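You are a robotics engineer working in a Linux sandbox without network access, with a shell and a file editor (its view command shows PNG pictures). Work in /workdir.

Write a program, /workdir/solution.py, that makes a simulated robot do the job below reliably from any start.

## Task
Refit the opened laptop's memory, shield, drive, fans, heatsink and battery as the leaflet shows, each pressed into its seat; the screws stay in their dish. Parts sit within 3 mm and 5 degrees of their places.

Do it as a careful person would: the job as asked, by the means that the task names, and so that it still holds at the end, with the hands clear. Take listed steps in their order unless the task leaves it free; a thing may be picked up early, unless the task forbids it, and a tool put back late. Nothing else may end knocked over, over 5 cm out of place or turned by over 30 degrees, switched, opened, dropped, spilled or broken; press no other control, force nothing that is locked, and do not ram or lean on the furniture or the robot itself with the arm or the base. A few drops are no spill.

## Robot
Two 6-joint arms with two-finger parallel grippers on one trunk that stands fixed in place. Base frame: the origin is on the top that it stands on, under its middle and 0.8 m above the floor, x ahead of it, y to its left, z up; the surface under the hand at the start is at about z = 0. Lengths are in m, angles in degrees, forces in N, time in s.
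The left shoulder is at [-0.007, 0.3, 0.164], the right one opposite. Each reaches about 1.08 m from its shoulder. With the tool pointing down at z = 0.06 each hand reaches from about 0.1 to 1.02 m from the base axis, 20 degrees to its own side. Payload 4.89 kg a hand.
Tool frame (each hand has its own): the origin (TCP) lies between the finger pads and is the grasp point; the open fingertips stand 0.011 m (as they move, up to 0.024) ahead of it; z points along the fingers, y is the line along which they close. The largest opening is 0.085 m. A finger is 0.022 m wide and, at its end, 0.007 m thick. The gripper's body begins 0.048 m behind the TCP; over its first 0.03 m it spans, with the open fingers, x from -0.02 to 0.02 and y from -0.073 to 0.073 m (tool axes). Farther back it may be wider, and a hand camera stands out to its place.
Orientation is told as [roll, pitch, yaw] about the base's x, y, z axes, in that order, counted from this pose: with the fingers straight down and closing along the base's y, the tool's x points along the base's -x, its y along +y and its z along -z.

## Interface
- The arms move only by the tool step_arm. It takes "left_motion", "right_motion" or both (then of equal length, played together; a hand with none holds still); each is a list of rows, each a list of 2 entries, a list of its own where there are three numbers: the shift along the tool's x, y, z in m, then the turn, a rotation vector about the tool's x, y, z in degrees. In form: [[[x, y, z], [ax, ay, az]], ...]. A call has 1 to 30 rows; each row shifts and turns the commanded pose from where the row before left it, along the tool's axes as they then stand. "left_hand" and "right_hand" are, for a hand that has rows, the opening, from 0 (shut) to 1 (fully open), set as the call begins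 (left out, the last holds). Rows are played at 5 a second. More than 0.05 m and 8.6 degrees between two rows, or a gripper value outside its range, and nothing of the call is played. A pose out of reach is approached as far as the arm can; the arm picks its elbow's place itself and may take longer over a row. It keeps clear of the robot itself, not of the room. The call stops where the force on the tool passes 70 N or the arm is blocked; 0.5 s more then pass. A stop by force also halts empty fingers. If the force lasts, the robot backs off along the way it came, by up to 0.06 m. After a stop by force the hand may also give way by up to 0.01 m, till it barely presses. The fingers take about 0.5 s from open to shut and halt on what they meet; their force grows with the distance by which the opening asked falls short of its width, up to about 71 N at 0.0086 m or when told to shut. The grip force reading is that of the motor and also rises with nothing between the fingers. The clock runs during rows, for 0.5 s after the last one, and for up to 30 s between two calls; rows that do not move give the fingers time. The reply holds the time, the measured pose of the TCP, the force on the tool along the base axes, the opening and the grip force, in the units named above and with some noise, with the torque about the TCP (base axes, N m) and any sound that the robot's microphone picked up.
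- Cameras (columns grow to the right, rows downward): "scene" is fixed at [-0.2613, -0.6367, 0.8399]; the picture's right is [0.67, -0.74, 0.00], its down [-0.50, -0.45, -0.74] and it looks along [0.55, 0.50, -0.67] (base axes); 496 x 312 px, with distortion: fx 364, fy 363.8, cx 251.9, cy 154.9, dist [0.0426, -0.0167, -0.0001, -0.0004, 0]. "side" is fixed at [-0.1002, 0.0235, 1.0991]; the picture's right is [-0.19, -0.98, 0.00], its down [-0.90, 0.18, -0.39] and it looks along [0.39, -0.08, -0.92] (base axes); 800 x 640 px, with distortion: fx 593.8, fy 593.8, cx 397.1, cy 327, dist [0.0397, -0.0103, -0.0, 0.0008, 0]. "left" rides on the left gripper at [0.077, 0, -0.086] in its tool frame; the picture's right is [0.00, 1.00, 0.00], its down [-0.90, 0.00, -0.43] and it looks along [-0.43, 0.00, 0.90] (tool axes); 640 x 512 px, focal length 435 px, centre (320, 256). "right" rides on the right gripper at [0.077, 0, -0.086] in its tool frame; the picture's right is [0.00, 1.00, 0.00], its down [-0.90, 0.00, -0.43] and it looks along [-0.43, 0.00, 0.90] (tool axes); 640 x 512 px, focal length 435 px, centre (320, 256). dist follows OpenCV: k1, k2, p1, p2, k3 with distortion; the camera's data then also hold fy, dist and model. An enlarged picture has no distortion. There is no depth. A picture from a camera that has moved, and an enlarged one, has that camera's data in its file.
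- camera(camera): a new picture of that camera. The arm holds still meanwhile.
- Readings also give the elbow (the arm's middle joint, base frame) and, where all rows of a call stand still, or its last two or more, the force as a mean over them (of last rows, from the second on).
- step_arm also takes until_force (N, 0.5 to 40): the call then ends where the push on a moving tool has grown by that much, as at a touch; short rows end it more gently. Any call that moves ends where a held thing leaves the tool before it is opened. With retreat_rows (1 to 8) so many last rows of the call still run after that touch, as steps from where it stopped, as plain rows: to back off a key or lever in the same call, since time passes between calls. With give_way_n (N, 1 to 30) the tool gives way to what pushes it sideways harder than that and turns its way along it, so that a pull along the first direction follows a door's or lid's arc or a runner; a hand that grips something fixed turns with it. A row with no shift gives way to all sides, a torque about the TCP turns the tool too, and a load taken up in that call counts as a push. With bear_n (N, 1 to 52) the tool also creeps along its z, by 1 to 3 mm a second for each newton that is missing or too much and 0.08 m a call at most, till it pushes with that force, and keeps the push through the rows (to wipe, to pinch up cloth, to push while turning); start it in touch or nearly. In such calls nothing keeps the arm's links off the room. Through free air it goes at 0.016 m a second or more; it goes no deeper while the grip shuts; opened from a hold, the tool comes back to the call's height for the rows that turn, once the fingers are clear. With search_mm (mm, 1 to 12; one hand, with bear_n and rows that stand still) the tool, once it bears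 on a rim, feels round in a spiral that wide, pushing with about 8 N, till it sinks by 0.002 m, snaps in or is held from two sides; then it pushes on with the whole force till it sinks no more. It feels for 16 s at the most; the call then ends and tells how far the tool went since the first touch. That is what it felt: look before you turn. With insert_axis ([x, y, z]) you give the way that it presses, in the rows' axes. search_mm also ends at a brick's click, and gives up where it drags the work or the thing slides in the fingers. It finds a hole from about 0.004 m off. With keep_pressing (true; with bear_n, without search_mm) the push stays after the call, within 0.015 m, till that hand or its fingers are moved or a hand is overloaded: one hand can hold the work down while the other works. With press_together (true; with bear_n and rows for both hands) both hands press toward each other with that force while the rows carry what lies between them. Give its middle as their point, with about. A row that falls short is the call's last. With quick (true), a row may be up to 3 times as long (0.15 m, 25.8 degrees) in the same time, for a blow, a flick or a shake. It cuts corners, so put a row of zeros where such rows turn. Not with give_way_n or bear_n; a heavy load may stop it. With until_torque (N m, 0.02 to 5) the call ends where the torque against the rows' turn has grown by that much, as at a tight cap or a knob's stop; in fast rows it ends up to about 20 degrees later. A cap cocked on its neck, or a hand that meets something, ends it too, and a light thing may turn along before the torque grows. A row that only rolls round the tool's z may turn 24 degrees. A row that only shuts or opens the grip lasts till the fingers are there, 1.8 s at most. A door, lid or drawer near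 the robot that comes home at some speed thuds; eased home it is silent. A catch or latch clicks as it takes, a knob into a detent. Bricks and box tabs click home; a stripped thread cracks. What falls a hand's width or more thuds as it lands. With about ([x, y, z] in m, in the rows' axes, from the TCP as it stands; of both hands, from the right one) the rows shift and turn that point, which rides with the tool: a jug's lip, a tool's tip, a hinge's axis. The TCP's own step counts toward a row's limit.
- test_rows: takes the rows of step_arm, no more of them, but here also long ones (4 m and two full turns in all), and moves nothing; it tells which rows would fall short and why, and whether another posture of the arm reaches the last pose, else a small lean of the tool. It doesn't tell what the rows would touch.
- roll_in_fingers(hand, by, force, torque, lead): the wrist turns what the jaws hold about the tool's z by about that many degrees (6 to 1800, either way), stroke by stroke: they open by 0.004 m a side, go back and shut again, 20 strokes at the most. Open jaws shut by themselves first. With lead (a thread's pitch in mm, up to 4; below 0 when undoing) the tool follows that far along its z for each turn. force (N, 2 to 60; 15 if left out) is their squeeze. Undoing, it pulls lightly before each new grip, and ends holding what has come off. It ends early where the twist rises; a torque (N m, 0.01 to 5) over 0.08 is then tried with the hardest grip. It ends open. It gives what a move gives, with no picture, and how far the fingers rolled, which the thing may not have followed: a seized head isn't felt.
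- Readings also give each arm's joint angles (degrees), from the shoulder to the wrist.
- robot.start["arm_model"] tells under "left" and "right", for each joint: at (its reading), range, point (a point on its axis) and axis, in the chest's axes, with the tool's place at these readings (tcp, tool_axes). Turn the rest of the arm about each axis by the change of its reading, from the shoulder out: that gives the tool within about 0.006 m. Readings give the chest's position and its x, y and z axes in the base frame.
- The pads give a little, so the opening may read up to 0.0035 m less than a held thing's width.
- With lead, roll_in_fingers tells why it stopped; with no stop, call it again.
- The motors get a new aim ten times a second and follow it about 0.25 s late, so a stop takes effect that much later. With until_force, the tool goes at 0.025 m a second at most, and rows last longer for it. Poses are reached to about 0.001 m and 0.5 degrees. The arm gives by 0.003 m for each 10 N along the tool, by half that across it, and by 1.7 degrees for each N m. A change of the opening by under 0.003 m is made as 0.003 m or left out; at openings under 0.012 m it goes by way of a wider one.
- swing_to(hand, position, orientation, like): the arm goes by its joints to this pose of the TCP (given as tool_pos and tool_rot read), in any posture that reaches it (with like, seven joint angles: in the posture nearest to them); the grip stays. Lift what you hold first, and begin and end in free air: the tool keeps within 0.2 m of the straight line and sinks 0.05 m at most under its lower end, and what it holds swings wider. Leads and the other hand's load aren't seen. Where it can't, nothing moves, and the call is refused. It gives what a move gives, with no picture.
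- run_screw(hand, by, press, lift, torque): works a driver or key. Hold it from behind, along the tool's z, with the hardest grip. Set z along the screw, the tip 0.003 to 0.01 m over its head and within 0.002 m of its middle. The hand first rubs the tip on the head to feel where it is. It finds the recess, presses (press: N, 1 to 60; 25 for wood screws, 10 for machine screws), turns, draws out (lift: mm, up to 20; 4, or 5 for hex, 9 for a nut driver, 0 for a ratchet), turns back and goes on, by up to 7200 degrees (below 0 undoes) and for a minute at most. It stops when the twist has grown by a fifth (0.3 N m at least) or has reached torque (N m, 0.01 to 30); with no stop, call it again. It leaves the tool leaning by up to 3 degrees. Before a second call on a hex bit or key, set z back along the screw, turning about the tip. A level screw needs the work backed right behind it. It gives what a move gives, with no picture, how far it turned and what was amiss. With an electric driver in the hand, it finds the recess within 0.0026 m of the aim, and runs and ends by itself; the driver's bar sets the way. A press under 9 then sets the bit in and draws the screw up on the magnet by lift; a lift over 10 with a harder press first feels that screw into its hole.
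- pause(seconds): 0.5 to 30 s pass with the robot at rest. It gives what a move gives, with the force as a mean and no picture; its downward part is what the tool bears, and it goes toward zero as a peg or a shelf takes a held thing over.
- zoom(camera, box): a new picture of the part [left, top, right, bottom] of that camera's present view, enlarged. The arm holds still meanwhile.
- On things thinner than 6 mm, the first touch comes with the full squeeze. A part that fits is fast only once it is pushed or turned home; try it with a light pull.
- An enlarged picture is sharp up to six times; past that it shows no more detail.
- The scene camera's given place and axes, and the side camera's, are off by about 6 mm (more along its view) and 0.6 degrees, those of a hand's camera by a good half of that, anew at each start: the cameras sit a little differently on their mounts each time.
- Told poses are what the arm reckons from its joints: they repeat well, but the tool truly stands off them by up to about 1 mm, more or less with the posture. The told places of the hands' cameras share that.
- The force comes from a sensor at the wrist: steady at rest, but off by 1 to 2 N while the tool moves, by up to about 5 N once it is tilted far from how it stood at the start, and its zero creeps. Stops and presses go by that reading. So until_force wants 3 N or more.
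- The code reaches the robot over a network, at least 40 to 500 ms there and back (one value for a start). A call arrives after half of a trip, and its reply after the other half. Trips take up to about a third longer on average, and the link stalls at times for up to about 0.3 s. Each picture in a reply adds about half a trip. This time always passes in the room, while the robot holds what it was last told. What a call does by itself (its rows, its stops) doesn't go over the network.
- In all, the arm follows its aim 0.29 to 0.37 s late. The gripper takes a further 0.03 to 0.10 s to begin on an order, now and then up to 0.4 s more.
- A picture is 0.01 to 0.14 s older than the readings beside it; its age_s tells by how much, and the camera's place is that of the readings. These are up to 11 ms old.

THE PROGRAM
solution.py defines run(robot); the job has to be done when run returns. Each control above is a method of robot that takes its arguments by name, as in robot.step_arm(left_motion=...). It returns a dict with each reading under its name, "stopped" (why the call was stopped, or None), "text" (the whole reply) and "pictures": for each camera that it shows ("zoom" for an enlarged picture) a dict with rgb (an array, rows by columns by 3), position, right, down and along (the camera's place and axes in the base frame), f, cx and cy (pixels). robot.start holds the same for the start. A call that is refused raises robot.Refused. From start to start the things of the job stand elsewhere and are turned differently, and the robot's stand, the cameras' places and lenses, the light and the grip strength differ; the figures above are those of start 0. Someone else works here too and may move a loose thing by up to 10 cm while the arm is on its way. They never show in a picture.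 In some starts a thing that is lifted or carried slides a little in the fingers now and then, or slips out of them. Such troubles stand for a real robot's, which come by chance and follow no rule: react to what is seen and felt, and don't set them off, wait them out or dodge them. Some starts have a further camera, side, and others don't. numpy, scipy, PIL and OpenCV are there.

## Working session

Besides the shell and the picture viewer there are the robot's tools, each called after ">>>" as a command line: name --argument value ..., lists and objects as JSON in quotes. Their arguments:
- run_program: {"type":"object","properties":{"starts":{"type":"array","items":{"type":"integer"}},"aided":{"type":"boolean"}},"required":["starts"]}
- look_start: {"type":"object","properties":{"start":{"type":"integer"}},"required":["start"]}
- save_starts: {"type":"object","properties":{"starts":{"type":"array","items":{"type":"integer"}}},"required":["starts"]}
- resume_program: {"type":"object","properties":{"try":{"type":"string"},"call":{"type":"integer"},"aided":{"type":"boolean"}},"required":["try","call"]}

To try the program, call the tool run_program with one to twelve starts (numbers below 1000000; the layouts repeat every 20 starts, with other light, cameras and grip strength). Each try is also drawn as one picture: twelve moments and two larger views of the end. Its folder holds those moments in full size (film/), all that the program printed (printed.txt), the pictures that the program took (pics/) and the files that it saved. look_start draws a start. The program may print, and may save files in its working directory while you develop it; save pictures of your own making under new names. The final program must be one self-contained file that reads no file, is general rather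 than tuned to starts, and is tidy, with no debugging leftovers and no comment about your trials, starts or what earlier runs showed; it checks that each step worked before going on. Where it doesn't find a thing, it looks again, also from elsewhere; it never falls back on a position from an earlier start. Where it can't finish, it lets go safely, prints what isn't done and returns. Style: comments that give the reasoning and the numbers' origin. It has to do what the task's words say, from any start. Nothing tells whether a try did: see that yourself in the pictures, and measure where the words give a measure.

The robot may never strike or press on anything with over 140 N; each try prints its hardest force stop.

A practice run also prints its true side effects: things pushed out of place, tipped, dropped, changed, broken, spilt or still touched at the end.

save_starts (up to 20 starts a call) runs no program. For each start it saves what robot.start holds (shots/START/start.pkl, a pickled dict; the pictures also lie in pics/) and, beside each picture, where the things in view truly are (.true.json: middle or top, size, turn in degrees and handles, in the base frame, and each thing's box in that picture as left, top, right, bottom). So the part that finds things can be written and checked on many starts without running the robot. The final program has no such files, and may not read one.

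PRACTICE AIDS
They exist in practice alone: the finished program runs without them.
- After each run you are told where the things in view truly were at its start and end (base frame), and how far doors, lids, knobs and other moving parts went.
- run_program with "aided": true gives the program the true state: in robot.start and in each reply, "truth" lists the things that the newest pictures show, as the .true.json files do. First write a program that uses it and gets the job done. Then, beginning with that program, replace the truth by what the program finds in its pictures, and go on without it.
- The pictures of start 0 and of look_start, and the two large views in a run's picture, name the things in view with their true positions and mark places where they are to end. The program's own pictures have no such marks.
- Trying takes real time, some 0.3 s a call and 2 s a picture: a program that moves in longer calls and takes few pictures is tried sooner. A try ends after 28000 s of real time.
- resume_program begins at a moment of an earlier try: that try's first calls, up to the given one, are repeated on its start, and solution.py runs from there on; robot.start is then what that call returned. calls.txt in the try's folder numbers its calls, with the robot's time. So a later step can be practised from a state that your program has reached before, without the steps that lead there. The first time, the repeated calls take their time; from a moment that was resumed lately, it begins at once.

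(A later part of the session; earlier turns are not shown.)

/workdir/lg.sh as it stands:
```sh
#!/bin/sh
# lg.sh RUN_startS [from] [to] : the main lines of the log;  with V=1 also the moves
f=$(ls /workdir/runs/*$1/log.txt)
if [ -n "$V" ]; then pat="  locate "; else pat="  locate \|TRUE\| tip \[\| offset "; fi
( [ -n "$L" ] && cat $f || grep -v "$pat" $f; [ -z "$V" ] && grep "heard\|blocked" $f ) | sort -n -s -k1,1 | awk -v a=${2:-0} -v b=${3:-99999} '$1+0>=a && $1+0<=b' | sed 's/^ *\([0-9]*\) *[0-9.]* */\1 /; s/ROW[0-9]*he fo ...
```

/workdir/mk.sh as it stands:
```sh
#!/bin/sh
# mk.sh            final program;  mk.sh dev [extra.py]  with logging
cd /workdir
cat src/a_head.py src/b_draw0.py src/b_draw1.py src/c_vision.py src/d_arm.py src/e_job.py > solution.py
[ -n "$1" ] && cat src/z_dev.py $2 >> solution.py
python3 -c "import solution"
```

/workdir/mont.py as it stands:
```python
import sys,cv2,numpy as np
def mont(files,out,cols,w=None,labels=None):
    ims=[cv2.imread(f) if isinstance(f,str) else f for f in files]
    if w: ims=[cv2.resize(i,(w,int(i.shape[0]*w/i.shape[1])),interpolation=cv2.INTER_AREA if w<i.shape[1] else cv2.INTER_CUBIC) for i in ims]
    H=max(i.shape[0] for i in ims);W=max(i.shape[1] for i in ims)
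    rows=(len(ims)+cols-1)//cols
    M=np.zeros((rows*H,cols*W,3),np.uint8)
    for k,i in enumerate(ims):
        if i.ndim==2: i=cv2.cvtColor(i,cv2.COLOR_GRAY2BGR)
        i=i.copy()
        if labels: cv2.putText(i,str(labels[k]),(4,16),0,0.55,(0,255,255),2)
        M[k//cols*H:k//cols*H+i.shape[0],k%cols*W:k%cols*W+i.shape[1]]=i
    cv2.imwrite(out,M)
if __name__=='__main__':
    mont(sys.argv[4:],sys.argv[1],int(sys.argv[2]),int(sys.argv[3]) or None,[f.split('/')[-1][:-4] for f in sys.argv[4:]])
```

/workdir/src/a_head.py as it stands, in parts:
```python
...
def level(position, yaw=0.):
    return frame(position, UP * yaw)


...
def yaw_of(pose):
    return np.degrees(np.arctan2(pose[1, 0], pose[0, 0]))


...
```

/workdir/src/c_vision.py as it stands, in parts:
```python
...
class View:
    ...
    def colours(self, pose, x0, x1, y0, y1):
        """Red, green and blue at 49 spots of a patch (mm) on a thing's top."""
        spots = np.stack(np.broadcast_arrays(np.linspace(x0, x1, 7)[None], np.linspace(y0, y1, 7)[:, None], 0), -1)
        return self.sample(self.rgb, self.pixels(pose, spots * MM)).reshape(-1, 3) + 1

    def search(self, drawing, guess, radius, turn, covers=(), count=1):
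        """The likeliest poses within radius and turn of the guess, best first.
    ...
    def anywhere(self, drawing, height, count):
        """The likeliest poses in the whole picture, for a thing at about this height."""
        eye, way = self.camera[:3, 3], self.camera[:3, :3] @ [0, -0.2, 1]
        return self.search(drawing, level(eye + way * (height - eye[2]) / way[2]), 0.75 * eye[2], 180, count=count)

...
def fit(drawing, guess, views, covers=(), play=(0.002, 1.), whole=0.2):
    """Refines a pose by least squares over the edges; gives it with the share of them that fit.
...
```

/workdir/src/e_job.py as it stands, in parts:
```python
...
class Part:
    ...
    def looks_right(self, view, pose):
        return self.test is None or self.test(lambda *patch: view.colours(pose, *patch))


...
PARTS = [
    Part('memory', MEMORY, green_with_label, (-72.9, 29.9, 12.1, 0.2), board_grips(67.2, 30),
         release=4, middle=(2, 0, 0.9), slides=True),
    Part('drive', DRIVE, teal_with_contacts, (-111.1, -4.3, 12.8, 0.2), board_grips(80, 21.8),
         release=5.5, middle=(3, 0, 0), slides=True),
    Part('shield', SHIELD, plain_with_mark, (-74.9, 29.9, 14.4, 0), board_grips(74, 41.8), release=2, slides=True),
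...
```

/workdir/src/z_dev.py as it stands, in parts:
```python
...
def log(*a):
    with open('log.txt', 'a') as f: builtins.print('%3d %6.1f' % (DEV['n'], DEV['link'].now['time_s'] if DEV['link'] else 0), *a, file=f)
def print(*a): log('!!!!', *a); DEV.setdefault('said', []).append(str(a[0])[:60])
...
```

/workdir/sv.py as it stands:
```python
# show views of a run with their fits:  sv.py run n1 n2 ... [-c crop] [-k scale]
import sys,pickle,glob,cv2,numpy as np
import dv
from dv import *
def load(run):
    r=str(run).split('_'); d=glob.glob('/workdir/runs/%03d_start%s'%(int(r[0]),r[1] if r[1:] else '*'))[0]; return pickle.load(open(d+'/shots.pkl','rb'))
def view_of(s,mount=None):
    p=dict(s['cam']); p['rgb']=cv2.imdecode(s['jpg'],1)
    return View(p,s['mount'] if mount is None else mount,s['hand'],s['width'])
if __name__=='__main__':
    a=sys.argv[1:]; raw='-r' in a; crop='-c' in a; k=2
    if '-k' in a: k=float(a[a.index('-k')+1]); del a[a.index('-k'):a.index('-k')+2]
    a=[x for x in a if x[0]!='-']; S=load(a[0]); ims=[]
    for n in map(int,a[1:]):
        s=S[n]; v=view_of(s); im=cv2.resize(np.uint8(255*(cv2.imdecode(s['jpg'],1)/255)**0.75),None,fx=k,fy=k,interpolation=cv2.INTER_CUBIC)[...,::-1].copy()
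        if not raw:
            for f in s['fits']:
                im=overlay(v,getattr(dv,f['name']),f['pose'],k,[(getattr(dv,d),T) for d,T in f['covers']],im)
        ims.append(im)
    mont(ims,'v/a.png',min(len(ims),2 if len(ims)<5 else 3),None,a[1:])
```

```bash
cd /workdir && for s in 40 41 42 43 44 45 46 47 49 52; do echo "-- $s"; grep -E "INSPECT drive|PRESSED drive|offset drive|>> .* drive|TRUE teal" runs/098_start$s/log.txt | cut -c1-150 | grep -v TRUE | tail -n +3 | head -22; done
```

```text
-- 40
 82  139.7 >> place drive
 85  146.6  offset drive (0.41 0.81 40.17 | -0.37 0.20 0.04) held (0.01 0.18 -8.53 | 0.48 -0.51 0.68) True
 91  154.2  offset drive (0.25 -0.31 17.84 | -0.03 -0.00 0.06) held (-0.01 -0.04 -8.57 | 0.43 -0.43 0.68) True
 97  160.7  offset drive (0.74 -0.42 10.84 | 0.16 -0.00 -0.65) held (0.38 0.21 -8.57 | 0.62 -0.46 -0.01) True
 99  162.5  offset drive (-0.14 0.09 10.65 | 0.23 0.42 0.98) held (0.22 0.04 -8.75 | 0.80 -0.05 1.09) True
109  175.4  INSPECT drive left (-1.07 -0.17 3.81 | 0.21 1.87 0.01)
116  190.8 PRESSED drive 0 proud 3.90 loose 1 left 0.1 t:17.01 10:16.71 2:17.11 
121  195.7  INSPECT drive left (-1.06 -0.12 3.66 | 0.13 1.61 0.00)
121  195.7 >> slide drive
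132  212.5  INSPECT drive left (-0.79 -0.00 3.50 | 0.29 2.46 0.10)
143  232.3 PRESSED drive 0 proud 4.30 loose 1 left -0.1 t:17.13 10:16.83 2:17.11 
148  237.2  INSPECT drive left (-0.73 0.01 3.69 | -0.10 2.10 0.05)
148  237.2 >> slide drive
159  254.2  INSPECT drive left (-0.45 -0.17 3.56 | 0.23 2.17 0.10)
170  274.2 PRESSED drive 0 proud 3.85 loose 1 left 0.3 t:16.97 10:16.55 2:16.97 
175  280.1  INSPECT drive left (-0.08 0.05 3.44 | -0.15 3.18 0.02)
175  280.1 >> slide drive
186  297.5  INSPECT drive left (-0.03 0.05 3.43 | -0.21 3.31 0.02)
197  317.0 PRESSED drive 0 proud 4.01 loose 1 left 0.4 t:16.83 10:16.43 2:16.83 
202  323.0  INSPECT drive left (0.18 0.05 3.76 | -0.50 3.65 -0.07)
202  323.0 >> pick drive grip 0 at (-110.92 -4.25 16.56 | -0.51 3.65 0.13)
214  341.0  INSPECT drive left (0.13 0.05 3.33 | -0.29 3.20 -0.04)
-- 41
 88  150.9 >> place drive
 91  158.6  offset drive (1.84 -0.69 39.16 | 0.21 -0.32 0.51) held (-0.20 0.26 -7.83 | 0.54 -0.67 0.58) True
 94  162.7  offset drive (-0.07 0.07 17.16 | 0.00 0.42 -0.74) held (0.03 0.51 -7.99 | 0.65 -0.26 -0.22) True
100  169.5  offset drive (-0.81 0.43 10.66 | -0.37 0.76 0.12) held (0.32 0.40 -8.30 | 0.68 0.50 0.42) True
102  171.4  offset drive (0.40 0.43 10.58 | 0.24 0.54 0.09) held (0.51 0.37 -8.44 | 0.69 0.82 0.33) True
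111  184.5  INSPECT drive left (0.77 -0.03 1.85 | -1.16 2.31 -0.59)
122  209.9 PRESSED drive 0 proud 0.38 loose 0 left 0.5 t:13.41['snap'] 10:13.21 25:13.01 52:13.03 25:13.23 10:13.35 2:13.43 
127  215.9  INSPECT drive left (-0.17 -0.14 0.69 | -0.60 -10.70 -0.17)
-- 42
114  221.3  INSPECT drive left (163.41 303.97 -5.84 | 25.71 25.56 -88.38)
114  221.3 >> nudge drive
127  248.1  INSPECT drive left (162.92 305.90 -5.85 | 1.13 1.01 -90.99)
127  248.1 >> pick drive grip 0 at (50.75 302.17 6.95 | 1.13 1.01 -90.79)
140  272.3  INSPECT drive left (161.79 305.22 -2.66 | 19.64 18.93 -89.39)
140  272.3 >> nudge drive
159  309.3  INSPECT drive left (159.86 308.79 13.08 | -0.32 -0.13 -90.99)
159  309.3 >> pick drive grip 0 at (47.68 305.04 25.88 | -0.32 -0.13 -90.79)
174  335.9  INSPECT drive left (156.49 305.19 5.83 | 0.38 1.35 -91.76)
174  335.9 >> nudge drive
189  364.0  INSPECT drive left (158.02 304.51 0.08 | 1.38 0.16 -91.10)
189  364.0 >> nudge drive
210  404.5  INSPECT drive left (12.06 346.13 5.10 | 0.82 0.59 89.51)
210  404.5 >> pick drive grip 0 at (-100.25 341.87 17.90 | 0.82 0.60 89.71)
224  424.5 >> place drive
227  431.4  offset drive (-1.24 0.63 38.80 | -0.18 -0.52 -0.51) held (5.44 0.01 -9.28 | 0.26 -30.34 0.35) True
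230  435.2  offset drive (-0.18 -0.12 17.54 | -0.03 -0.14 -0.02) held (5.52 0.16 -9.08 | 0.13 -30.46 0.36) False
236  441.2  offset drive (0.17 -0.40 9.88 | -0.06 -0.28 0.01) held (5.24 0.09 -9.08 | 0.09 -30.60 0.39) False
253  479.0  INSPECT drive right (0.51 0.16 1.62 | -0.29 0.64 -1.14)
268  508.9 PRESSED drive 0 proud 0.59 loose 0 right 0.6 t:13.27['snap'] 10:12.77 25:12.51 52:12.31 25:12.45 10:12.73 2:12.73 
273  514.6  INSPECT drive right (0.22 -0.14 1.33 | -0.90 2.23 -0.79)
-- 43
 84  139.4 >> place drive
 92  153.8  INSPECT drive left (2.04 13.85 2.11 | 2.95 3.25 7.00)
 92  153.8 >> pick drive grip 0 at (-109.11 9.55 14.91 | 2.95 3.25 7.20)
107  174.9  INSPECT drive left (1.89 13.83 2.00 | 2.96 3.92 7.17)
107  174.9 >> pick drive grip 1 at (-109.26 9.53 14.80 | 2.95 3.93 7.37)
117  190.6 >> place drive
120  193.7  offset drive (-1.97 1.36 39.04 | -0.20 0.17 0.27) held (5.85 -0.72 -24.39 | 12.05 -12.89 -87.46) True
123  197.6  offset drive (0.30 -1.49 18.38 | -0.02 0.19 -0.32) held (4.75 -0.84 -24.43 | 12.19 -13.02 -87.53) True
129  203.9  offset drive (-0.44 0.44 11.09 | 0.07 -0.19 0.29) held (4.57 -0.91 -24.03 | 12.48 -13.35 -87.40) True
137  218.3  INSPECT drive left (-0.37 0.24 3.31 | 0.14 2.86 0.18)
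144  233.1 PRESSED drive 0 proud 3.62 loose 1 left 0.0 t:16.23 10:15.79 2:16.11 
149  239.0  INSPECT drive left (0.01 0.24 3.50 | -0.35 3.36 -0.05)
149  239.0 >> slide drive
164  260.5  INSPECT drive left (-0.07 0.24 3.49 | -0.13 3.13 -0.05)
175  279.8 PRESSED drive 0 proud 3.45 loose 0 left 0.1 t:15.91 10:12.29['snap'] 2:12.51 
180  285.6  INSPECT drive left (0.36 -0.05 1.04 | -0.88 1.65 -0.69)
-- 44
 79  169.1 >> place drive
 82  177.3  offset drive (-0.91 0.57 39.51 | -0.26 0.30 -0.70) held (-0.32 0.39 -8.30 | 0.50 0.07 0.74) True
 86  184.1  offset drive (0.79 -0.36 17.25 | -0.14 0.42 -0.14) held (-0.02 0.14 -8.54 | 0.42 0.64 0.72) True
 90  190.2  offset drive (-0.34 -0.13 10.44 | 0.14 -0.21 0.11) held (-0.45 0.29 -8.49 | 0.50 0.50 0.94) True
100  207.4  INSPECT drive left (-0.55 -0.09 4.07 | 0.12 2.37 -0.75)
112  233.8 PRESSED drive 0 proud 3.95 loose 1 left 0.0 t:17.03 10:16.61 2:17.03 
117  241.7  INSPECT drive left (-0.55 0.11 3.41 | -0.05 3.61 -0.74)
117  241.7 >> slide drive
128  263.6  INSPECT drive left (0.06 -0.14 3.44 | -0.42 3.31 -0.96)
135  281.9 PRESSED drive 0 proud 3.89 loose 0 left -0.1 t:16.71 10:12.79['snap'] 2:13.11 
140  289.5  INSPECT drive left (-0.10 -0.15 0.74 | -0.29 -4.15 -0.31)
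629 1412.4 PRESSED drive 0 proud 0.21 loose 1 left 0.4 t:13.11 10:12.91 25:12.63 52:12.41 25:12.59 10:12.77 2:13.65 
803 1811.3 PRESSED drive 0 proud 0.17 loose 1 left 0.4 t:13.01 10:12.83 25:12.51 52:12.53 25:12.69 10:12.97 2:13.15 
969 2201.3 PRESSED drive 0 proud 0.08 loose 1 left 0.5 t:12.89 10:12.73 25:12.39 52:12.41 25:12.57 10:12.87 2:13.13 
-- 45
 86  143.4 >> place drive
 89  150.2  offset drive (0.18 -0.15 39.93 | 0.16 -0.64 0.18) held (-0.01 0.08 -9.11 | 0.51 -1.03 0.64) True
 94  156.2  offset drive (0.54 -0.11 17.18 | 0.32 0.30 -0.00) held (0.41 0.11 -9.28 | 0.55 -0.60 0.41) True
 98  160.3  offset drive (0.78 -0.05 10.85 | 0.35 0.03 -0.41) held (0.79 0.40 -9.36 | 0.69 -0.38 0.01) True
103  165.4  offset drive (-0.50 -0.12 10.53 | -0.02 0.21 0.68) held (0.48 0.09 -9.41 | 0.82 -0.30 0.68) True
113  178.2  INSPECT drive left (0.32 0.19 1.35 | -0.77 0.18 0.28)
125  203.8 PRESSED drive 0 proud -0.52 loose 0 left 0.6 t:12.49['snap'] 10:12.19 25:11.97 52:11.99 25:12.17 10:12.35 2:12.51 
130  208.9  INSPECT drive left (0.24 -0.13 0.11 | -0.13 -0.02 0.05)
-- 46
 89  145.2 >> place drive
 92  152.0  offset drive (-0.76 -0.03 40.04 | -0.58 0.83 -0.11) held (-0.00 0.83 -8.10 | 0.63 0.26 -0.80) True
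 96  157.1  offset drive (0.16 -0.37 17.57 | 0.29 0.03 0.04) held (-0.17 0.34 -8.23 | 0.68 0.53 -0.78) True
102  163.6  offset drive (0.53 0.12 10.61 | 0.41 -0.06 0.11) held (-0.08 0.69 -8.20 | 0.80 0.43 -0.72) True
112  175.7  INSPECT drive left (0.40 0.21 1.39 | -1.00 0.09 0.20)
126  203.5 PRESSED drive 0 proud 0.04 loose 0 left 0.5 t:12.99['snap'] 10:12.81 25:12.61 52:12.21 25:12.39 10:12.65 2:12.95 
131  209.3  INSPECT drive left (0.03 -0.05 -0.15 | -0.26 -10.79 -0.20)
-- 47
 83  135.4 >> place drive
 86  142.1  offset drive (-1.23 0.03 39.59 | -0.03 0.41 -0.11) held (-0.61 0.13 -8.29 | 0.50 -0.07 0.49) True
 90  146.9  offset drive (-0.11 -0.37 17.24 | 0.04 0.32 -0.54) held (-0.40 0.24 -8.48 | 0.46 0.40 0.07) True
 93  149.9  offset drive (0.46 0.30 10.89 | -0.12 -0.18 -0.02) held (-0.46 0.41 -8.48 | 0.51 0.39 0.08) True
102  161.2  INSPECT drive left (0.23 0.12 1.30 | -0.42 -0.05 -0.00)
115  187.4 PRESSED drive 0 proud 0.36 loose 0 left 0.2 t:13.29['snap'] 10:13.01 25:12.83 52:12.63 25:12.83 10:13.11 2:13.39 
120  192.0  INSPECT drive left (0.31 -0.13 0.47 | -0.18 0.19 -0.08)
-- 49
 83  144.6 >> place drive
 86  151.6  offset drive (-0.84 -0.05 39.63 | -0.29 0.63 -0.85) held (0.10 0.02 -9.79 | 0.73 0.38 -0.74) True
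 90  157.1  offset drive (0.37 -0.23 17.35 | 0.13 0.26 0.41) held (0.35 -0.53 -10.02 | 0.76 0.48 -0.46) True
 94  161.7  offset drive (-0.16 -1.10 10.90 | 0.27 -0.17 0.01) held (0.15 -1.15 -9.85 | 0.92 0.04 -0.48) True
 98  166.1  offset drive (-0.57 -0.35 10.47 | -0.01 -0.44 0.11) held (-0.11 -1.50 -9.77 | 1.05 -0.21 -0.35) True
107  178.7  INSPECT drive left (0.21 -0.24 1.30 | -0.29 -0.17 0.10)
120  206.1 PRESSED drive 0 proud 0.32 loose 0 left 0.4 t:13.29['snap'] 10:13.09 25:12.81 52:12.73 25:12.91 10:13.09 2:13.35 
125  211.3  INSPECT drive left (0.30 -0.23 0.48 | -0.05 -0.08 0.05)
-- 52
106  197.0 >> place drive
109  204.0  offset drive (2.54 0.47 39.43 | -0.11 -0.15 0.06) held (1.83 -0.76 -8.15 | -0.00 0.09 2.72) True
115  211.2  offset drive (-0.04 0.38 17.47 | -0.12 -0.13 0.06) held (2.41 -0.84 -8.15 | -0.02 0.09 2.67) True
120  216.4  offset drive (0.70 -0.66 11.01 | -0.06 -0.39 -0.63) held (2.66 -0.87 -8.04 | 0.04 -0.17 1.94) True
125  221.6  offset drive (-1.31 0.32 11.54 | -0.19 -0.21 0.36) held (2.43 -1.01 -8.03 | 0.03 -0.20 2.59) True
133  230.1  offset drive (-0.40 -0.02 10.24 | 0.04 0.25 0.26) held (2.51 -0.69 -7.97 | 0.04 -0.33 2.51) True
142  242.0  INSPECT drive right (-0.08 0.28 3.64 | -0.41 2.93 -2.58)
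142  242.0 >> slide drive
153  259.7  INSPECT drive right (0.06 0.64 3.69 | -0.27 3.69 -0.47)
163  277.4 PRESSED drive 0 proud 3.82 loose 0 right -0.2 t:16.51 10:12.67['snap'] 2:13.21 
168  283.2  INSPECT drive right (-0.02 -0.14 0.98 | -0.74 -3.19 -0.82)
```

```bash
cd /workdir && cat > st_land.py <<'EOF'
import glob,re,sys,numpy as np
np.set_printoptions(precision=2,suppress=True,linewidth=170)
name=sys.argv[1]; lo=int(sys.argv[2]) if len(sys.argv)>2 else 60
rows=[];seat=[]
for f in sorted(glob.glob('runs/*/log.txt')):
    r=int(f.split('/')[1][:3])
    if r<lo: continue
    last=None;state=None
    for l in open(f):
        if '>> place '+name in l: state='p'
        elif '>> slide '+name in l: state='s'; last=None
        m=re.search(r'offset %s \(([^)]*)\)'%name,l)
        if m: last=np.array(m[1].replace('|','').split(),float)
        m=re.search(r'INSPECT %s \w+ \(([^)]*)\)'%name,l)
        if m and state:
            o=np.array(m[1].replace('|','').split(),float)
            if np.hypot(*o[:2])<4: rows.append((state,f.split('/')[1],last,o))
            state=None
        m=re.search(r'SEATED %s \(([^)]*)\)'%name,l)
        if m: seat.append(np.array(m[1].replace('|','').split(),float))
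seat=np.array(seat); print('seated',len(seat),np.median(seat,0),seat.std(0))
P=[r for r in rows if r[0]=='p' and r[2] is not None]
ax=int(sys.argv[3]) if len(sys.argv)>3 else 0
for s,f,a,o in sorted(P,key=lambda r:r[3][ax]): 
    if len(sys.argv)<5 or o[2]>2.3: print(f,'aim',a[[0,1,5]],'land',o,'CAUGHT' if o[2]>2.3 else '')
print(len(P))
EOF
python3 st_land.py drive 70 | cut -c1-120
```

```text
seated 33 [ 0.13 -0.15  0.7  -0.28 -0.24 -0.31] [0.19 0.21 0.84 0.52 3.75 0.26]
098_start40 aim [-0.14  0.09  0.98] land [-1.07 -0.17  3.81  0.21  1.87  0.01] CAUGHT
083_start23 aim [-0.42 -0.24 -0.28] land [-0.86 -0.12  3.99 -0.55  3.94 -0.58] CAUGHT
098_start44 aim [-0.34 -0.13  0.11] land [-0.55 -0.09  4.07  0.12  2.37 -0.75] CAUGHT
089_start7 aim [-0.3   0.04 -0.01] land [-0.39  0.27  3.29  0.01  3.1   0.09] CAUGHT
089_start5 aim [-0.73 -0.07  0.23] land [-0.38 -1.18  3.84  0.16  2.44  0.1 ] CAUGHT
098_start43 aim [-0.44  0.44  0.29] land [-0.37  0.24  3.31  0.14  2.86  0.18] CAUGHT
098_start58 aim [-0.48  0.04 -0.14] land [-0.32  0.25  3.39 -0.95  3.27 -0.36] CAUGHT
098_start58 aim [-0.52 -0.5   0.64] land [-0.31 -0.06  3.49  0.08  3.36  0.64] CAUGHT
083_start22 aim [-0.72  0.04  0.01] land [-0.3  -0.3   3.64 -0.56  3.38 -0.26] CAUGHT
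083_start27 aim [-0.28  0.6  -0.35] land [-0.3   0.22  3.58 -0.04  3.39  0.36] CAUGHT
083_start32 aim [ 0.11 -0.25  0.58] land [-0.22 -0.18  2.11 -0.67 -4.29 -0.37] 
083_start28 aim [-0.38 -0.28 -0.15] land [-0.19 -0.8   3.91  0.59  1.34  0.47] CAUGHT
083_start38 aim [ 0.38 -0.21  0.16] land [-0.18  0.01  3.81  0.28  3.61  1.13] CAUGHT
098_start52 aim [-0.4  -0.02  0.26] land [-0.08  0.28  3.64 -0.41  2.93 -2.58] CAUGHT
088_start21 aim [-0.39 -0.05 -0.38] land [ 0.05 -0.13  1.33 -0.51 -1.38 -0.06] 
083_start26 aim [ 0.81 -0.11 -0.22] land [ 0.14 -0.5   1.52 -0.6  -0.47 -0.24] 
089_start1 aim [ 0.15 -0.26 -0.14] land [ 0.16 -0.15  1.16 -0.25 -0.52 -0.37] 
098_start49 aim [-0.57 -0.35  0.11] land [ 0.21 -0.24  1.3  -0.29 -0.17  0.1 ] 
098_start47 aim [ 0.46  0.3  -0.02] land [ 0.23  0.12  1.3  -0.42 -0.05 -0.  ] 
089_start4 aim [ 0.05  0.33 -0.5 ] land [ 0.25 -0.32  3.4  -3.1   3.18 -3.43] CAUGHT
098_start45 aim [-0.5  -0.12  0.68] land [ 0.32  0.19  1.35 -0.77  0.18  0.28] 
083_start33 aim [ 0.36 -0.31  0.24] land [ 0.34  0.14  1.62  0.04 -0.65 -0.18] 
083_start20 aim [ 0.11  0.11 -0.35] land [ 0.36  0.18  1.19 -0.59 -0.08 -0.14] 
098_start46 aim [0.53 0.12 0.11] land [ 0.4   0.21  1.39 -1.    0.09  0.2 ] 
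083_start30 aim [0.6  0.12 0.02] land [ 0.41 -0.25  1.44 -0.65 -0.11  0.47] 
089_start3 aim [ 0.33 -0.37 -0.1 ] land [ 0.41 -0.17  1.14 -1.29  0.19  0.28] 
083_start25 aim [ 0.46  0.06 -0.64] land [ 0.44  0.1   1.67 -1.17  0.55 -0.35] 
098_start42 aim [ 0.17 -0.4   0.01] land [ 0.51  0.16  1.62 -0.29  0.64 -1.14] 
089_start14 aim [-0.08  0.39  0.86] land [ 0.52 -0.15  2.04  0.82  1.05  0.89] 
089_start0 aim [ 0.42 -0.14 -0.39] land [ 0.6  -0.12  1.8   0.33 -0.61 -1.1 ] 
089_start12 aim [-0.13 -0.06  0.23] land [ 0.65  0.07  1.74 -0.37  1.15 -0.69] 
089_start18 aim [0.09 0.36 0.18] land [ 0.77 -0.17  1.97 -0.48  1.07 -0.63] 
098_start41 aim [0.4  0.43 0.09] land [ 0.77 -0.03  1.85 -1.16  2.31 -0.59] 
089_start6 aim [ 0.14 -0.04  0.31] land [ 0.83  0.13  2.15 -1.56  1.52 -0.58] 
34
```

```bash
cd /workdir && for n in memory shield 'brown fan' 'black fan' battery; do echo "== $n"; python3 st_land.py "$n" 60 0 c | cut -c1-120; done
```

```text
== memory
seated 36 [ 0.03 -0.05  0.21 -0.01 -0.34  0.12] [0.08 0.03 0.38 0.48 0.49 0.61]
064_start6 aim [-0.19  0.47  0.33] land [ 0.02 -0.08  2.47  0.69  0.89  1.21] CAUGHT
36
== shield
seated 35 [-0.1  -0.06 -0.04  0.2  -0.68  0.11] [0.05 0.03 0.17 0.16 0.45 0.39]
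064_start0 aim [-0.14  0.68 -0.21] land [0.13 0.11 2.32 2.75 2.04 0.88] CAUGHT
34
== brown fan
seated 67 [-0.02 -0.21 -0.11  0.   -0.05  0.04] [0.07 0.09 0.1  0.27 0.34 0.3 ]
083_start28 aim [-0.07  0.24 -0.26] land [-0.   -0.66  2.94  4.01  4.05  0.17] CAUGHT
083_start28 aim [-0.32  0.46 -0.29] land [ 0.08 -0.66  2.56  3.05  3.36  0.05] CAUGHT
083_start28 aim [-0.03  0.33 -0.11] land [ 0.09 -0.59  2.49  2.95  3.42  0.76] CAUGHT
083_start28 aim [-0.22  0.33 -0.16] land [ 0.13 -0.39  2.65  3.04  2.96 -0.06] CAUGHT
083_start28 aim [-0.07  0.02 -0.06] land [ 0.15 -0.55  2.56  2.93  3.24  0.49] CAUGHT
083_start28 aim [ 0.08 -0.24 -0.22] land [ 0.21 -2.46  2.81  0.42  2.15 -0.01] CAUGHT
083_start28 aim [-0.27  0.49 -0.35] land [ 0.24 -0.34  2.5   3.01  3.04 -0.19] CAUGHT
083_start28 aim [ 0.52  0.4  -0.05] land [ 0.27 -0.07  2.44  2.7   2.88 -0.18] CAUGHT
76
== black fan
seated 68 [-0.1  -0.02 -0.12 -0.72  0.01  0.06] [0.06 0.1  0.08 0.32 0.42 0.36]
68
== battery
seated 31 [ 0.12  0.11  0.17 -0.23 -0.08 -0.12] [0.11 0.19 0.43 0.11 1.4  0.22]
089_start18 aim [ 0.28 -0.51 -0.1 ] land [-1.09  2.81  2.37  0.18  0.39  0.57] CAUGHT
064_start2 aim [ 0.02 -0.48 -0.  ] land [-0.3   0.84  2.5   0.02 -7.89 -0.1 ] CAUGHT
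083_start38 aim [-0.54  0.38  0.02] land [-0.27  0.78  4.83  0.82 -0.63 -0.14] CAUGHT
089_start0 aim [-0.02 -0.04 -0.5 ] land [-0.25  0.11  2.58  0.22 -0.35  0.37] CAUGHT
098_start52 aim [-0.44  0.37  0.04] land [-0.24  1.05  3.52 -0.19 -4.68 -0.13] CAUGHT
098_start46 aim [-0.03  0.47 -0.16] land [-0.07  0.99  3.03 -0.19 -5.49 -0.44] CAUGHT
064_start6 aim [0.34 0.05 0.15] land [ 0.13  0.71  3.54  0.15 -5.25 -0.1 ] CAUGHT
31
```

```bash
cd /workdir && grep -n -i "force\b.*N\|stopped" runs/098_start42/calls.txt | head -5; grep -E "stopped" runs/098_start42/log.txt | grep -v touch | grep -v "changed by" | cut -c1-260 | head -20; V=1 ./lg.sh 098_start42 91 212 | grep -v TRUE
```

```text
 79  148.3     right {'until_force': 3.5} tip [227.56 330.64  14.33] [0.1, 0.1, 0.7] F [0.3, 0.1, 0.9] w 0.0 46.4 ['stopped in row 10 (rig: the force on the tool changed ']
120  235.9     left {'until_force': 3.5} tip [349.56 601.44   4.63] [-0.1, 0.1, -90.5] F [-0.4, -0.2, 1.1] w 0.0 40.5 ['stopped in row 11 (lef the force on the tool changed b']
133  262.0     left {'until_force': 3.5} tip [348.93 608.27  10.91] [-0.1, 31.9, -90.5] F [-1.0, -1.4, 1.9] w 0.0852 0.0 ['stopped in row 11 (lef the force on the tool changed b']
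148  289.2     left {'until_force': 3.5} tip [348.48 602.12   4.63] [0.2, -0.2, -90.6] F [-0.1, 0.1, 1.0] w 0.0 45.0 ['stopped in row 13 (lef the force on the tool changed b']
197  382.1     left {'until_force': 3.5} tip [343.3  602.24   4.63] [0.0, 0.1, -90.4] F [-0.1, 0.0, 0.7] w 0.0 45.8 ['stopped in row 17 (lef the force on the tool changed b']
261  493.3     right {'until_force': 3.5} tip [192.43 296.44  13.33] [0.1, -0.3, -0.8] F [-0.5, 0.3, 0.4] w 0.0 46.8 ['heard: snap', 'stopped in row 10 (rig: the force on the tool changed ']
336  631.0     right {'until_force': 3.5} tip [224.27 330.14  15.23] [0.1, -0.4, 0.3] F [0.5, 0.5, 1.0] w 0.0 46.4 ['stopped in row 10 (rig: the force on the tool changed ']
418  778.2     right {'until_force': 3.5} tip [255.24 419.1   13.73] [0.0, -0.1, 1.3] F [-0.3, 0.2, 0.7] w 0.0 41.2 ['heard: snap', 'stopped in row 8 (righ the force on the tool changed b']
608 1136.0     left {} tip [214.7  214.67  12.86] [0.0, -2.3, 90.0] F [-0.4, -0.4, 0.7] w 0.016 33.9 ['stopped in row 19 (lef the force on the tool passed it']
91 INSPECT memory right (0.13 -0.04 -0.19 | 0.20 -0.90 0.46)
91 ==== SEATED memory (0.13 -0.04 -0.19 | 0.20 -0.90 0.46)
91 spot drive 19 (345.39 598.94 18.80 | 0.89 1.04 -90.41)
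103 INSPECT drive left (165.65 305.82 -11.04 | 0.29 -0.07 -91.06)
103 >> pick drive grip 0 at (53.48 302.10 1.76 | 0.29 -0.07 -90.86)
107 left dn tip [351.47 608.89 15.24] [0.4, 30.1, -90.0] F [-1.8, -1.4, 1.0] w 0.0852 0.0 ['touch']
107 !!!! drive: the fingers find no room beside the drive
108 left {'left_hand': 1.0} tip [351.47 608.89 15.34] [0.4, 30.1, -90.0] F [-1.7, -1.2, 1.2] w 0.0852 0.1 
114 INSPECT drive left (163.41 303.97 -5.84 | 25.71 25.56 -88.38)
114 >> nudge drive
117 left dn tip [349.76 601.34 12.33] [-0.1, 0.1, -90.5] F [-0.3, -0.6, 0.8] w 0.0 40.5 
120 left dn tip [349.56 601.44 4.63] [-0.1, 0.1, -90.5] F [-0.4, -0.2, 1.1] w 0.0 40.5 ['touch']
121 left {'bear_n': 4} tip [349.66 571.84 1.43] [-0.1, 0.1, -90.5] F [-0.1, 0.1, 0.7] w 0.0 40.2 
127 INSPECT drive left (162.92 305.90 -5.85 | 1.13 1.01 -90.99)
127 >> pick drive grip 0 at (50.75 302.17 6.95 | 1.13 1.01 -90.79)
131 left dn tip [348.66 607.96 17.54] [0.1, 31.2, -90.4] F [-1.5, -1.3, 1.3] w 0.0852 0.2 
133 left dn tip [348.93 608.27 10.91] [-0.1, 31.9, -90.5] F [-1.0, -1.4, 1.9] w 0.0852 0.0 ['touch']
133 !!!! drive: the fingers find no room beside the drive
134 left {'left_hand': 1.0} tip [348.85 608.27 10.91] [0.0, 31.9, -90.5] F [-1.4, -1.4, 1.7] w 0.0852 0.1 
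140 INSPECT drive left (161.79 305.22 -2.66 | 19.64 18.93 -89.39)
140 >> nudge drive
143 left dn tip [348.18 601.92 16.13] [0.2, -0.2, -90.6] F [-0.1, -0.2, 1.0] w 0.0 45.6 
148 left dn tip [348.48 602.12 4.63] [0.2, -0.2, -90.6] F [-0.1, 0.1, 1.0] w 0.0 45.0 ['touch']
149 left {'bear_n': 4} tip [375.86 591.36 4.53] [-0.1, -0.1, -90.4] F [-3.9, -0.3, 4.6] w 0.0 46.0 
155 spot drive 153 (346.13 605.49 27.96 | 0.15 -0.31 -90.49)
159 INSPECT drive left (159.86 308.79 13.08 | -0.32 -0.13 -90.99)
159 >> pick drive grip 0 at (47.68 305.04 25.88 | -0.32 -0.13 -90.79)
163 left dn tip [345.83 611.06 36.32] [-0.1, 29.9, -90.5] F [-1.4, -1.1, 0.9] w 0.0852 0.0 
165 left dn tip [345.53 611.15 26.32] [-0.1, 29.8, -90.5] F [-1.2, -1.1, 0.8] w 0.0852 0.0 
167 left {'left_hand': 0.908} tip [345.74 612.68 25.71] [-0.1, 29.9, -90.5] F [-1.4, -1.2, 0.8] w 0.0772 0.0 
167 !!!! drive: the drive is not between the fingers
168 left {'left_hand': 0.944} tip [345.73 612.09 26.74] [-0.1, 29.9, -90.5] F [-1.5, -1.2, 0.9] w 0.0803 0.1 
174 INSPECT drive left (156.49 305.19 5.83 | 0.38 1.35 -91.76)
174 >> nudge drive
177 left dn tip [341.87 602.1 24.83] [-0.3, 0.0, -91.2] F [-0.3, 0.3, 0.6] w 0.0 42.2 
182 left dn tip [342.02 602.04 8.43] [-0.2, 0.1, -91.2] F [0.1, 0.0, 0.7] w 0.0 42.1 
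182 !!!! drive: the drive is not under the fingers
183 left {'left_hand': 0.035} tip [342.02 602.04 8.33] [-0.2, 0.1, -91.2] F [-0.1, 0.2, 0.6] w 0.002 0.0 
189 INSPECT drive left (158.02 304.51 0.08 | 1.38 0.16 -91.10)
189 >> nudge drive
192 left dn tip [343.3 601.94 18.43] [0.0, 0.1, -90.4] F [-0.3, -0.4, 0.4] w 0.0 42.4 
197 left dn tip [343.3 602.24 4.63] [0.0, 0.1, -90.4] F [-0.1, 0.0, 0.7] w 0.0 45.8 ['touch']
198 left {'bear_n': 4} tip [348.5 629.56 4.63] [0.0, -0.1, -90.4] F [0.6, -7.1, 5.7] w 0.0 46.4 
204 spot drive 202 None
206 spot drive 206 (197.45 642.07 17.73 | -0.10 -0.40 89.95)
210 INSPECT drive left (12.06 346.13 5.10 | 0.82 0.59 89.51)
210 >> pick drive grip 0 at (-100.25 341.87 17.90 | 0.82 0.60 89.71)
```

```bash
cd /workdir && python3 - <<'EOF'
import pickle
S=pickle.load(open('runs/098_start42/shots.pkl','rb'))
print([ (k,[(f['name'],round(f['share'],2)) for f in s['fits']]) for k,s in S.items() if 15<k<130])
for t in S[103]['truth']: print(t['name'],t['centre'],t.get('yaw'))
EOF
python3 sv.py 98_42 19 101 103 206 -k 1.3
```

```text
[(17, [('LAPTOP', np.float64(0.94))]), (19, []), (21, [('MEMORY', np.float64(0.95)), ('MEMORY', np.float64(0.83))]), (23, [('MEMORY', np.float64(0.95)), ('MEMORY', np.float64(0.83))]), (26, [('MEMORY', np.float64(0.83))]), (37, [('MEMORY', np.float64(0.92))]), (40, [('MEMORY', np.float64(0.9)), ('LAPTOP', np.float64(0.95))]), (46, [('MEMORY', np.float64(0.9)), ('LAPTOP', np.float64(0.87))]), (52, [('MEMORY', np.float64(0.9)), ('LAPTOP', np.float64(0.91))]), (66, [('LAPTOP', np.float64(0.87))]), (68, [('LAPTOP', np.float64(0.87))]), (70, [('LAPTOP', np.float64(0.85))]), (72, [('MEMORY', np.float64(0.78)), ('LAPTOP', np.float64(0.93))]), (74, [('MEMORY', np.float64(0.78)), ('LAPTOP', np.float64(0.93))]), (89, [('MEMORY',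 np.float64(0.79)), ('LAPTOP', np.float64(0.92))]), (91, [('MEMORY', np.float64(0.79)), ('LAPTOP', np.float64(0.92))]), (101, [('DRIVE', np.float64(0.43)), ('DRIVE', np.float64(0.41)), ('DRIVE', np.float64(0.48)), ('DRIVE', np.float64(0.39)), ('DRIVE', np.float64(0.44)), ('DRIVE', np.float64(0.39)), ('DRIVE', np.float64(0.44)), ('DRIVE', np.float64(0.42))]), (103, [('DRIVE', np.float64(0.43)), ('DRIVE', np.float64(0.41)), ('DRIVE', np.float64(0.48)), ('DRIVE', np.float64(0.39)), ('DRIVE', np.float64(0.44)), ('DRIVE', np.float64(0.39)), ('DRIVE', np.float64(0.44)), ('DRIVE', np.float64(0.42))]), (106, [('DRIVE', np.float64(0.42))]), (112, [('DRIVE', np.float64(0.44)), ('DRIVE', np.float64(0.41)), ('DRIVE', np.float64(0.44)), ('DRIVE', np.float64(0.42)), ('DRIVE', np.float64(0.39)), ('DRIVE', np.float64(0.4)), ('DRIVE', np.float64(0.45))]), (114, [('DRIVE', np.float64(0.44)), ('DRIVE', np.float64(0.41)), ('DRIVE', np.float64(0.44)), ('DRIVE', np.float64(0.42)), ('DRIVE', np.float64(0.39)), ('DRIVE', np.float64(0.4)), ('DRIVE', np.float64(0.45))]), (125, [('DRIVE', np.float64(0.48)), ('DRIVE', np.float64(0.47)), ('DRIVE', np.float64(0.43)), ('DRIVE', np.float64(0.37)), ('DRIVE', np.float64(0.39)), ('DRIVE', np.float64(0.37)), ('DRIVE', np.float64(0.43)), ('DRIVE', np.float64(0.37))]), (127, [('DRIVE', np.float64(0.48)), ('DRIVE', np.float64(0.47)), ('DRIVE', np.float64(0.43)), ('DRIVE', np.float64(0.37)), ('DRIVE', np.float64(0.39)), ('DRIVE', np.float64(0.37)), ('DRIVE', np.float64(0.43)), ('DRIVE', np.float64(0.37))])]
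memory module [0.227, 0.331, 0.012] -89.0
memory shield [0.163, 0.734, 0.013] -91.0
teal ssd [0.196, 0.639, 0.016] -1.0
brown cooling fan [0.186, 0.931, 0.018] -91.0
black cooling fan [0.189, 0.841, 0.018] -91.0
heatsink [0.336, 0.793, 0.016] -91.0
laptop battery [0.474, 0.17, 0.005] -90.0
red screwdriver [0.33, 0.538, 0.007] 98.0
bit magnetiser [0.435, 0.579, 0.01] -90.0
white antenna lead [0.271, 0.496, 0.005] None
laptop leaflet [0.584, 0.562, 0.133] -91.0
laptop parts rest [0.259, 0.789, 0.008] -91.0
audio board ribbon cable [0.325, 0.383, 0.01] None
audio board connector latch [0.314, 0.382, 0.012] None
right fan wheel [0.197, 0.834, 0.018] None
touchpad ribbon cable [0.338, 0.324, 0.009] None
```

View /workdir/v/a.png

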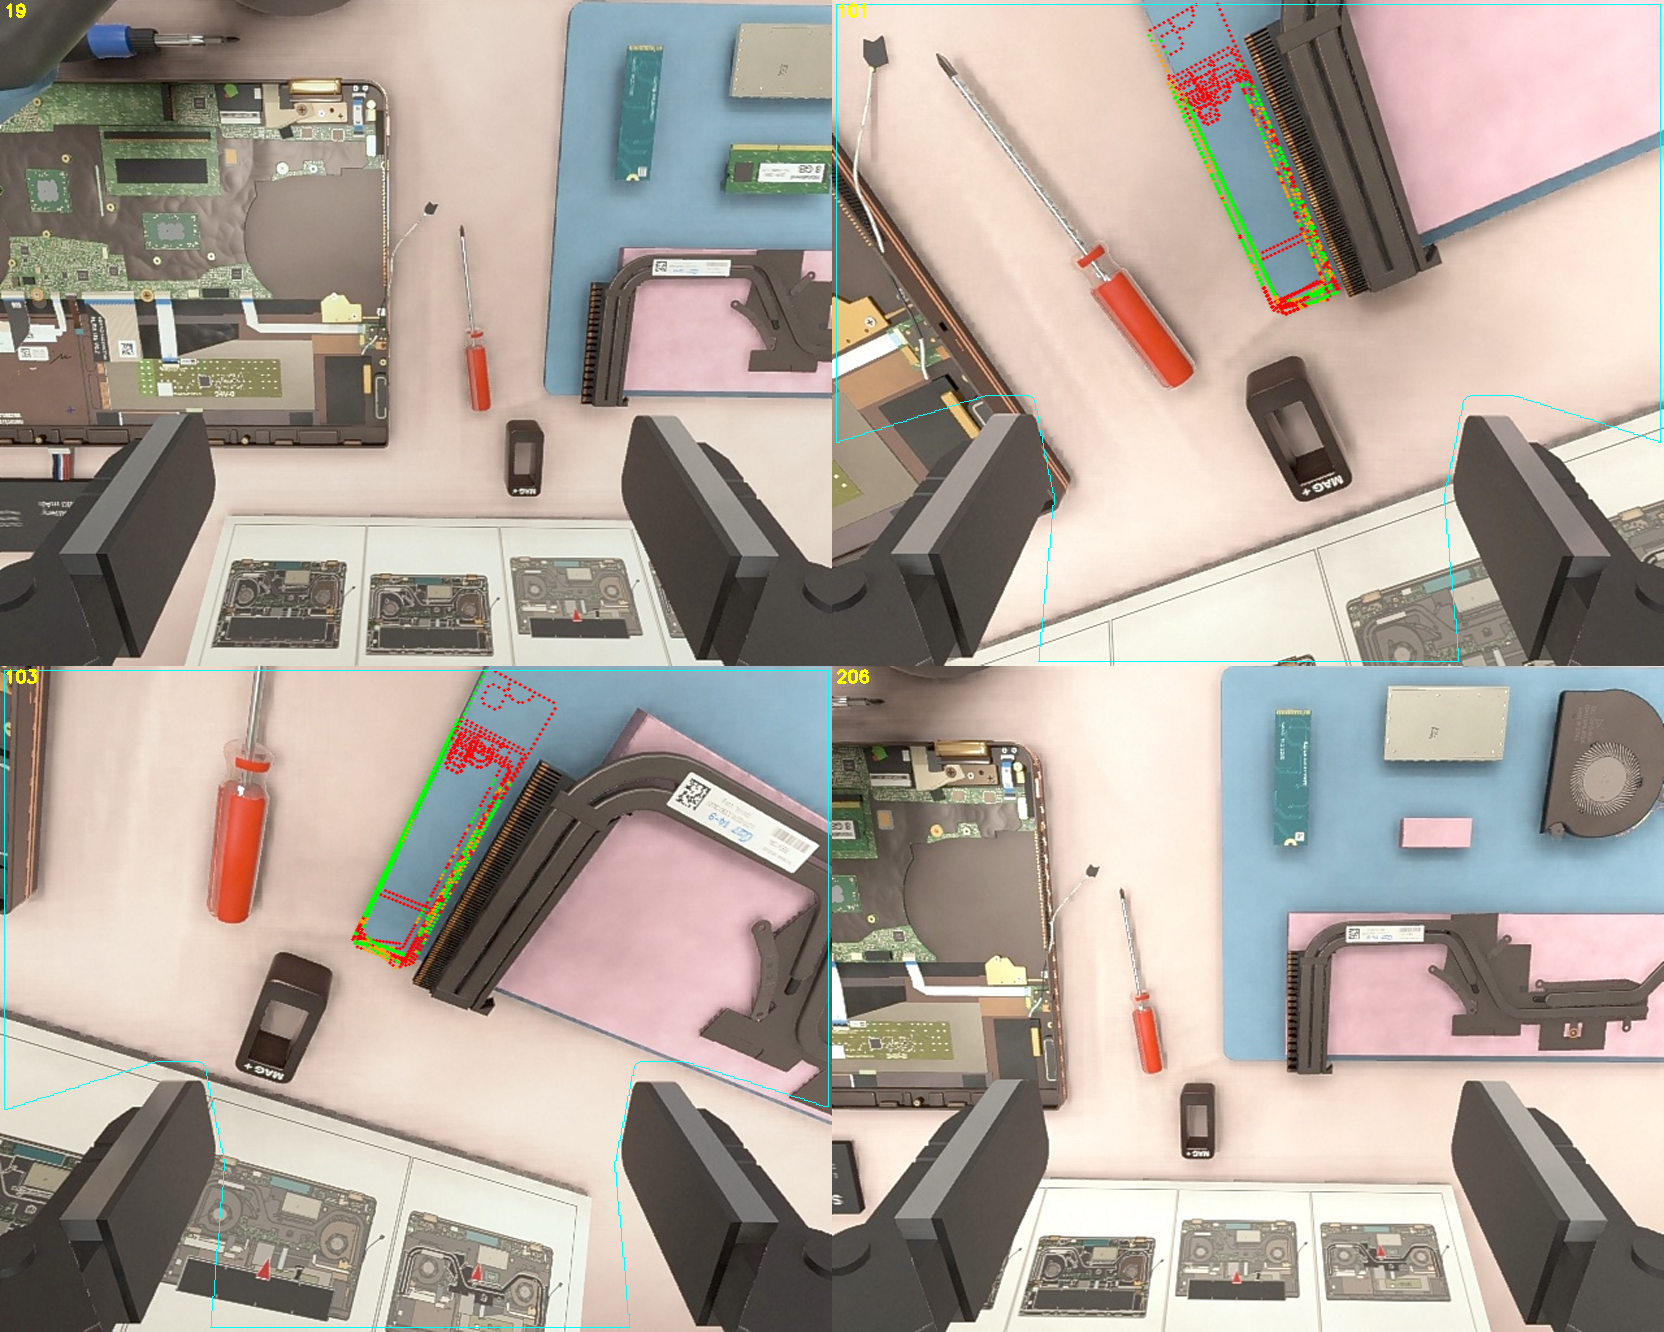

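```bash
cd /workdir && cat dv.py | head -30; cat > t_spot.py <<'EOF'
import sys,sv,dv
from dv import *
S=sv.load('98_42'); v=sv.view_of(S[19], S[23]['mount'])
part=[p for p in PARTS if p.name=='drive'][0]
starts=[s@level((0,0,0),t) for s in v.anywhere(part.drawing,0.015,10) for t in (0,180)]
for s in starts:
    p,sh=fit(part.drawing,s,[v],play=(0.006,3),whole=0.8)
    print(np.round(p[:3,3]*1000,1),round(yaw_of(p),1),round(sh,2),part.looks_right(v,p), np.median(v.colours(p,-4,4,-25,25),0), np.median(v.colours(p,-8,8,38.3,38.8),0), np.mean(v.colours(p,3.6,8,-36.7,-32.4),0))
EOF
./mk.sh; python3 t_spot.py
```

```text
import pickle,sys,time,glob,os
import numpy as np
np.set_printoptions(precision=3, suppress=True, linewidth=170)
for f in ('a_head','b_draw0','b_draw1','c_vision'):
    if os.path.exists('/workdir/src/%s.py'%f): exec(compile(open('/workdir/src/%s.py'%f).read(),f,'exec'))
from mont import mont
def attitude(yaw, lean=0., roll=0.):
    return Rotation.from_euler('xyz', [roll, lean, yaw], degrees=True).as_matrix() * [-1, 1, -1]
def toolof(p):
    ax=np.stack([p['right'],p['down'],p['along']],1)
    C=np.array([[0,1,0],[-0.903,0,-0.43],[-0.43,0,0.903]]).T
    R=Rotation.from_matrix(ax@C.T).as_matrix(); T=np.eye(4); T[:3,:3]=R; T[:3,3]=p['position']-R@[0.077,0,-0.086]
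    return T@np.diag([-1.,1,-1,1])
def mkview(p, mount=None, width=None, hand=None):
    if width is None:
        r=p.get('reading') or {}
        width=r.get((hand or 'left')+'_grip_width',0.085)
    return View(p, np.eye(4) if mount is None else mount, toolof(p), width)
def overlay(view, drawing, pose, k=2, covers=(), im=None, crop=False):
    if im is None:
        im=cv2.resize(np.uint8(255*(view.rgb/255)**0.7),None,fx=k,fy=k,interpolation=cv2.INTER_CUBIC)[...,::-1].copy()
    mask=view.mask(covers)
    for c in cv2.findContours(cv2.resize(mask,None,fx=k,fy=k,interpolation=0),cv2.RETR_LIST,cv2.CHAIN_APPROX_SIMPLE)[0]: cv2.polylines(im,[c],True,(255,255,0),1)
    P,seen,ac,found=view.match(drawing,pose,2,mask); uv=view.pixels(pose,P)
    ok=found&(abs(((uv-seen)*ac).sum(1))<1)
    for q,o,f in zip(uv,ok,found):
        c=tuple(np.int32(((q+.5)*k-.5)*16)); cv2.circle(im,c,16,(0,255,0) if o else (0,160,255) if f else (0,0,255),-1,cv2.LINE_AA,4)
    if crop and len(uv):
        a=np.maximum(0,(uv.min(0)-15)*k).astype(int); b=((uv.max(0)+15)*k).astype(int); im=im[a[1]:b[1],a[0]:b[0]]
    return imTraceback (most recent call last):
  File "/workdir/t_spot.py", line 4, in <module>
    part=[p for p in PARTS if p.name=='drive'][0]
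                     ^^^^^
NameError: name 'PARTS' is not defined
```

```bash
cd /workdir && V=1 ./lg.sh 098_start42 590 622 | grep -v TRUE; sed -n '606,612p' runs/098_start42/calls.txt | cut -c1-900
```

```text
590 offset heatsink (-0.52 -0.40 2.08 | 0.02 0.99 0.03) held (85.60 -45.23 -24.77 | -1.17 2.42 -90.55) True
593 left {'left_hand': 0.224} tip [217.19 214.55 16.03] [-0.7, -2.0, 90.6] F [-0.2, 0.0, -0.2] w 0.0192 0.0 
599 INSPECT heatsink left (0.45 0.84 3.18 | -0.75 0.32 -0.08)
599 HSTATE [y0.84 Lx0.7 z0.9 Rx0.2 z5.2 p0.3] loose 1 
599 >> shuffle heatsink
603 left dn tip [218.07 214.71 23.22] [0.3, -1.7, 90.4] F [-0.5, 0.1, 0.3] w 0.0237 0.0 
605 left dn tip [219.09 215.48 13.73] [0.0, -2.1, 90.5] F [-0.6, 0.1, 0.5] w 0.0237 0.0 ['touch']
606 left {'left_hand': 0.118} tip [219.05 215.39 13.45] [0.1, -2.1, 90.6] F [-0.8, 0.0, 0.1] w 0.016 33.8 
607 offset heatsink (2.29 1.31 3.39 | -0.85 0.41 0.45) held (84.99 -45.83 -23.11 | -1.98 2.50 -90.19) True
608 left {} tip [214.7 214.67 12.86] [0.0, -2.3, 90.0] F [-0.4, -0.4, 0.7] w 0.016 33.9 ['stopped in row 19 (lef the force on the tool passed it']
609 left {'left_hand': 0.224} tip [214.7 214.57 13.04] [0.0, -2.3, 90.0] F [-0.4, -0.2, 0.2] w 0.0192 0.0 
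615 INSPECT heatsink left (-0.60 0.30 2.94 | -0.64 -0.52 -0.35)
615 HSTATE [y0.30 Lx0.4 z1.3 Rx-1.6 z4.9 p-0.5] loose 1 
618 left dn tip [278.94 138.06 24.93] [-0.1, -0.1, -0.6] F [0.1, -0.2, 0.4] w 0.0 44.3 
622 left dn tip [278.54 137.96 20.53] [-0.1, -0.1, -0.6] F [-0.1, 0.3, 0.7] w 0.0 47.2 ['touch']
606 1130.3 s step_arm
607 1130.3 s camera
608 1136.0 s step_arm
609 1137.2 s step_arm
610 1138.8 s step_arm
611 1139.9 s step_arm
612 1144.8 s step_arm
```

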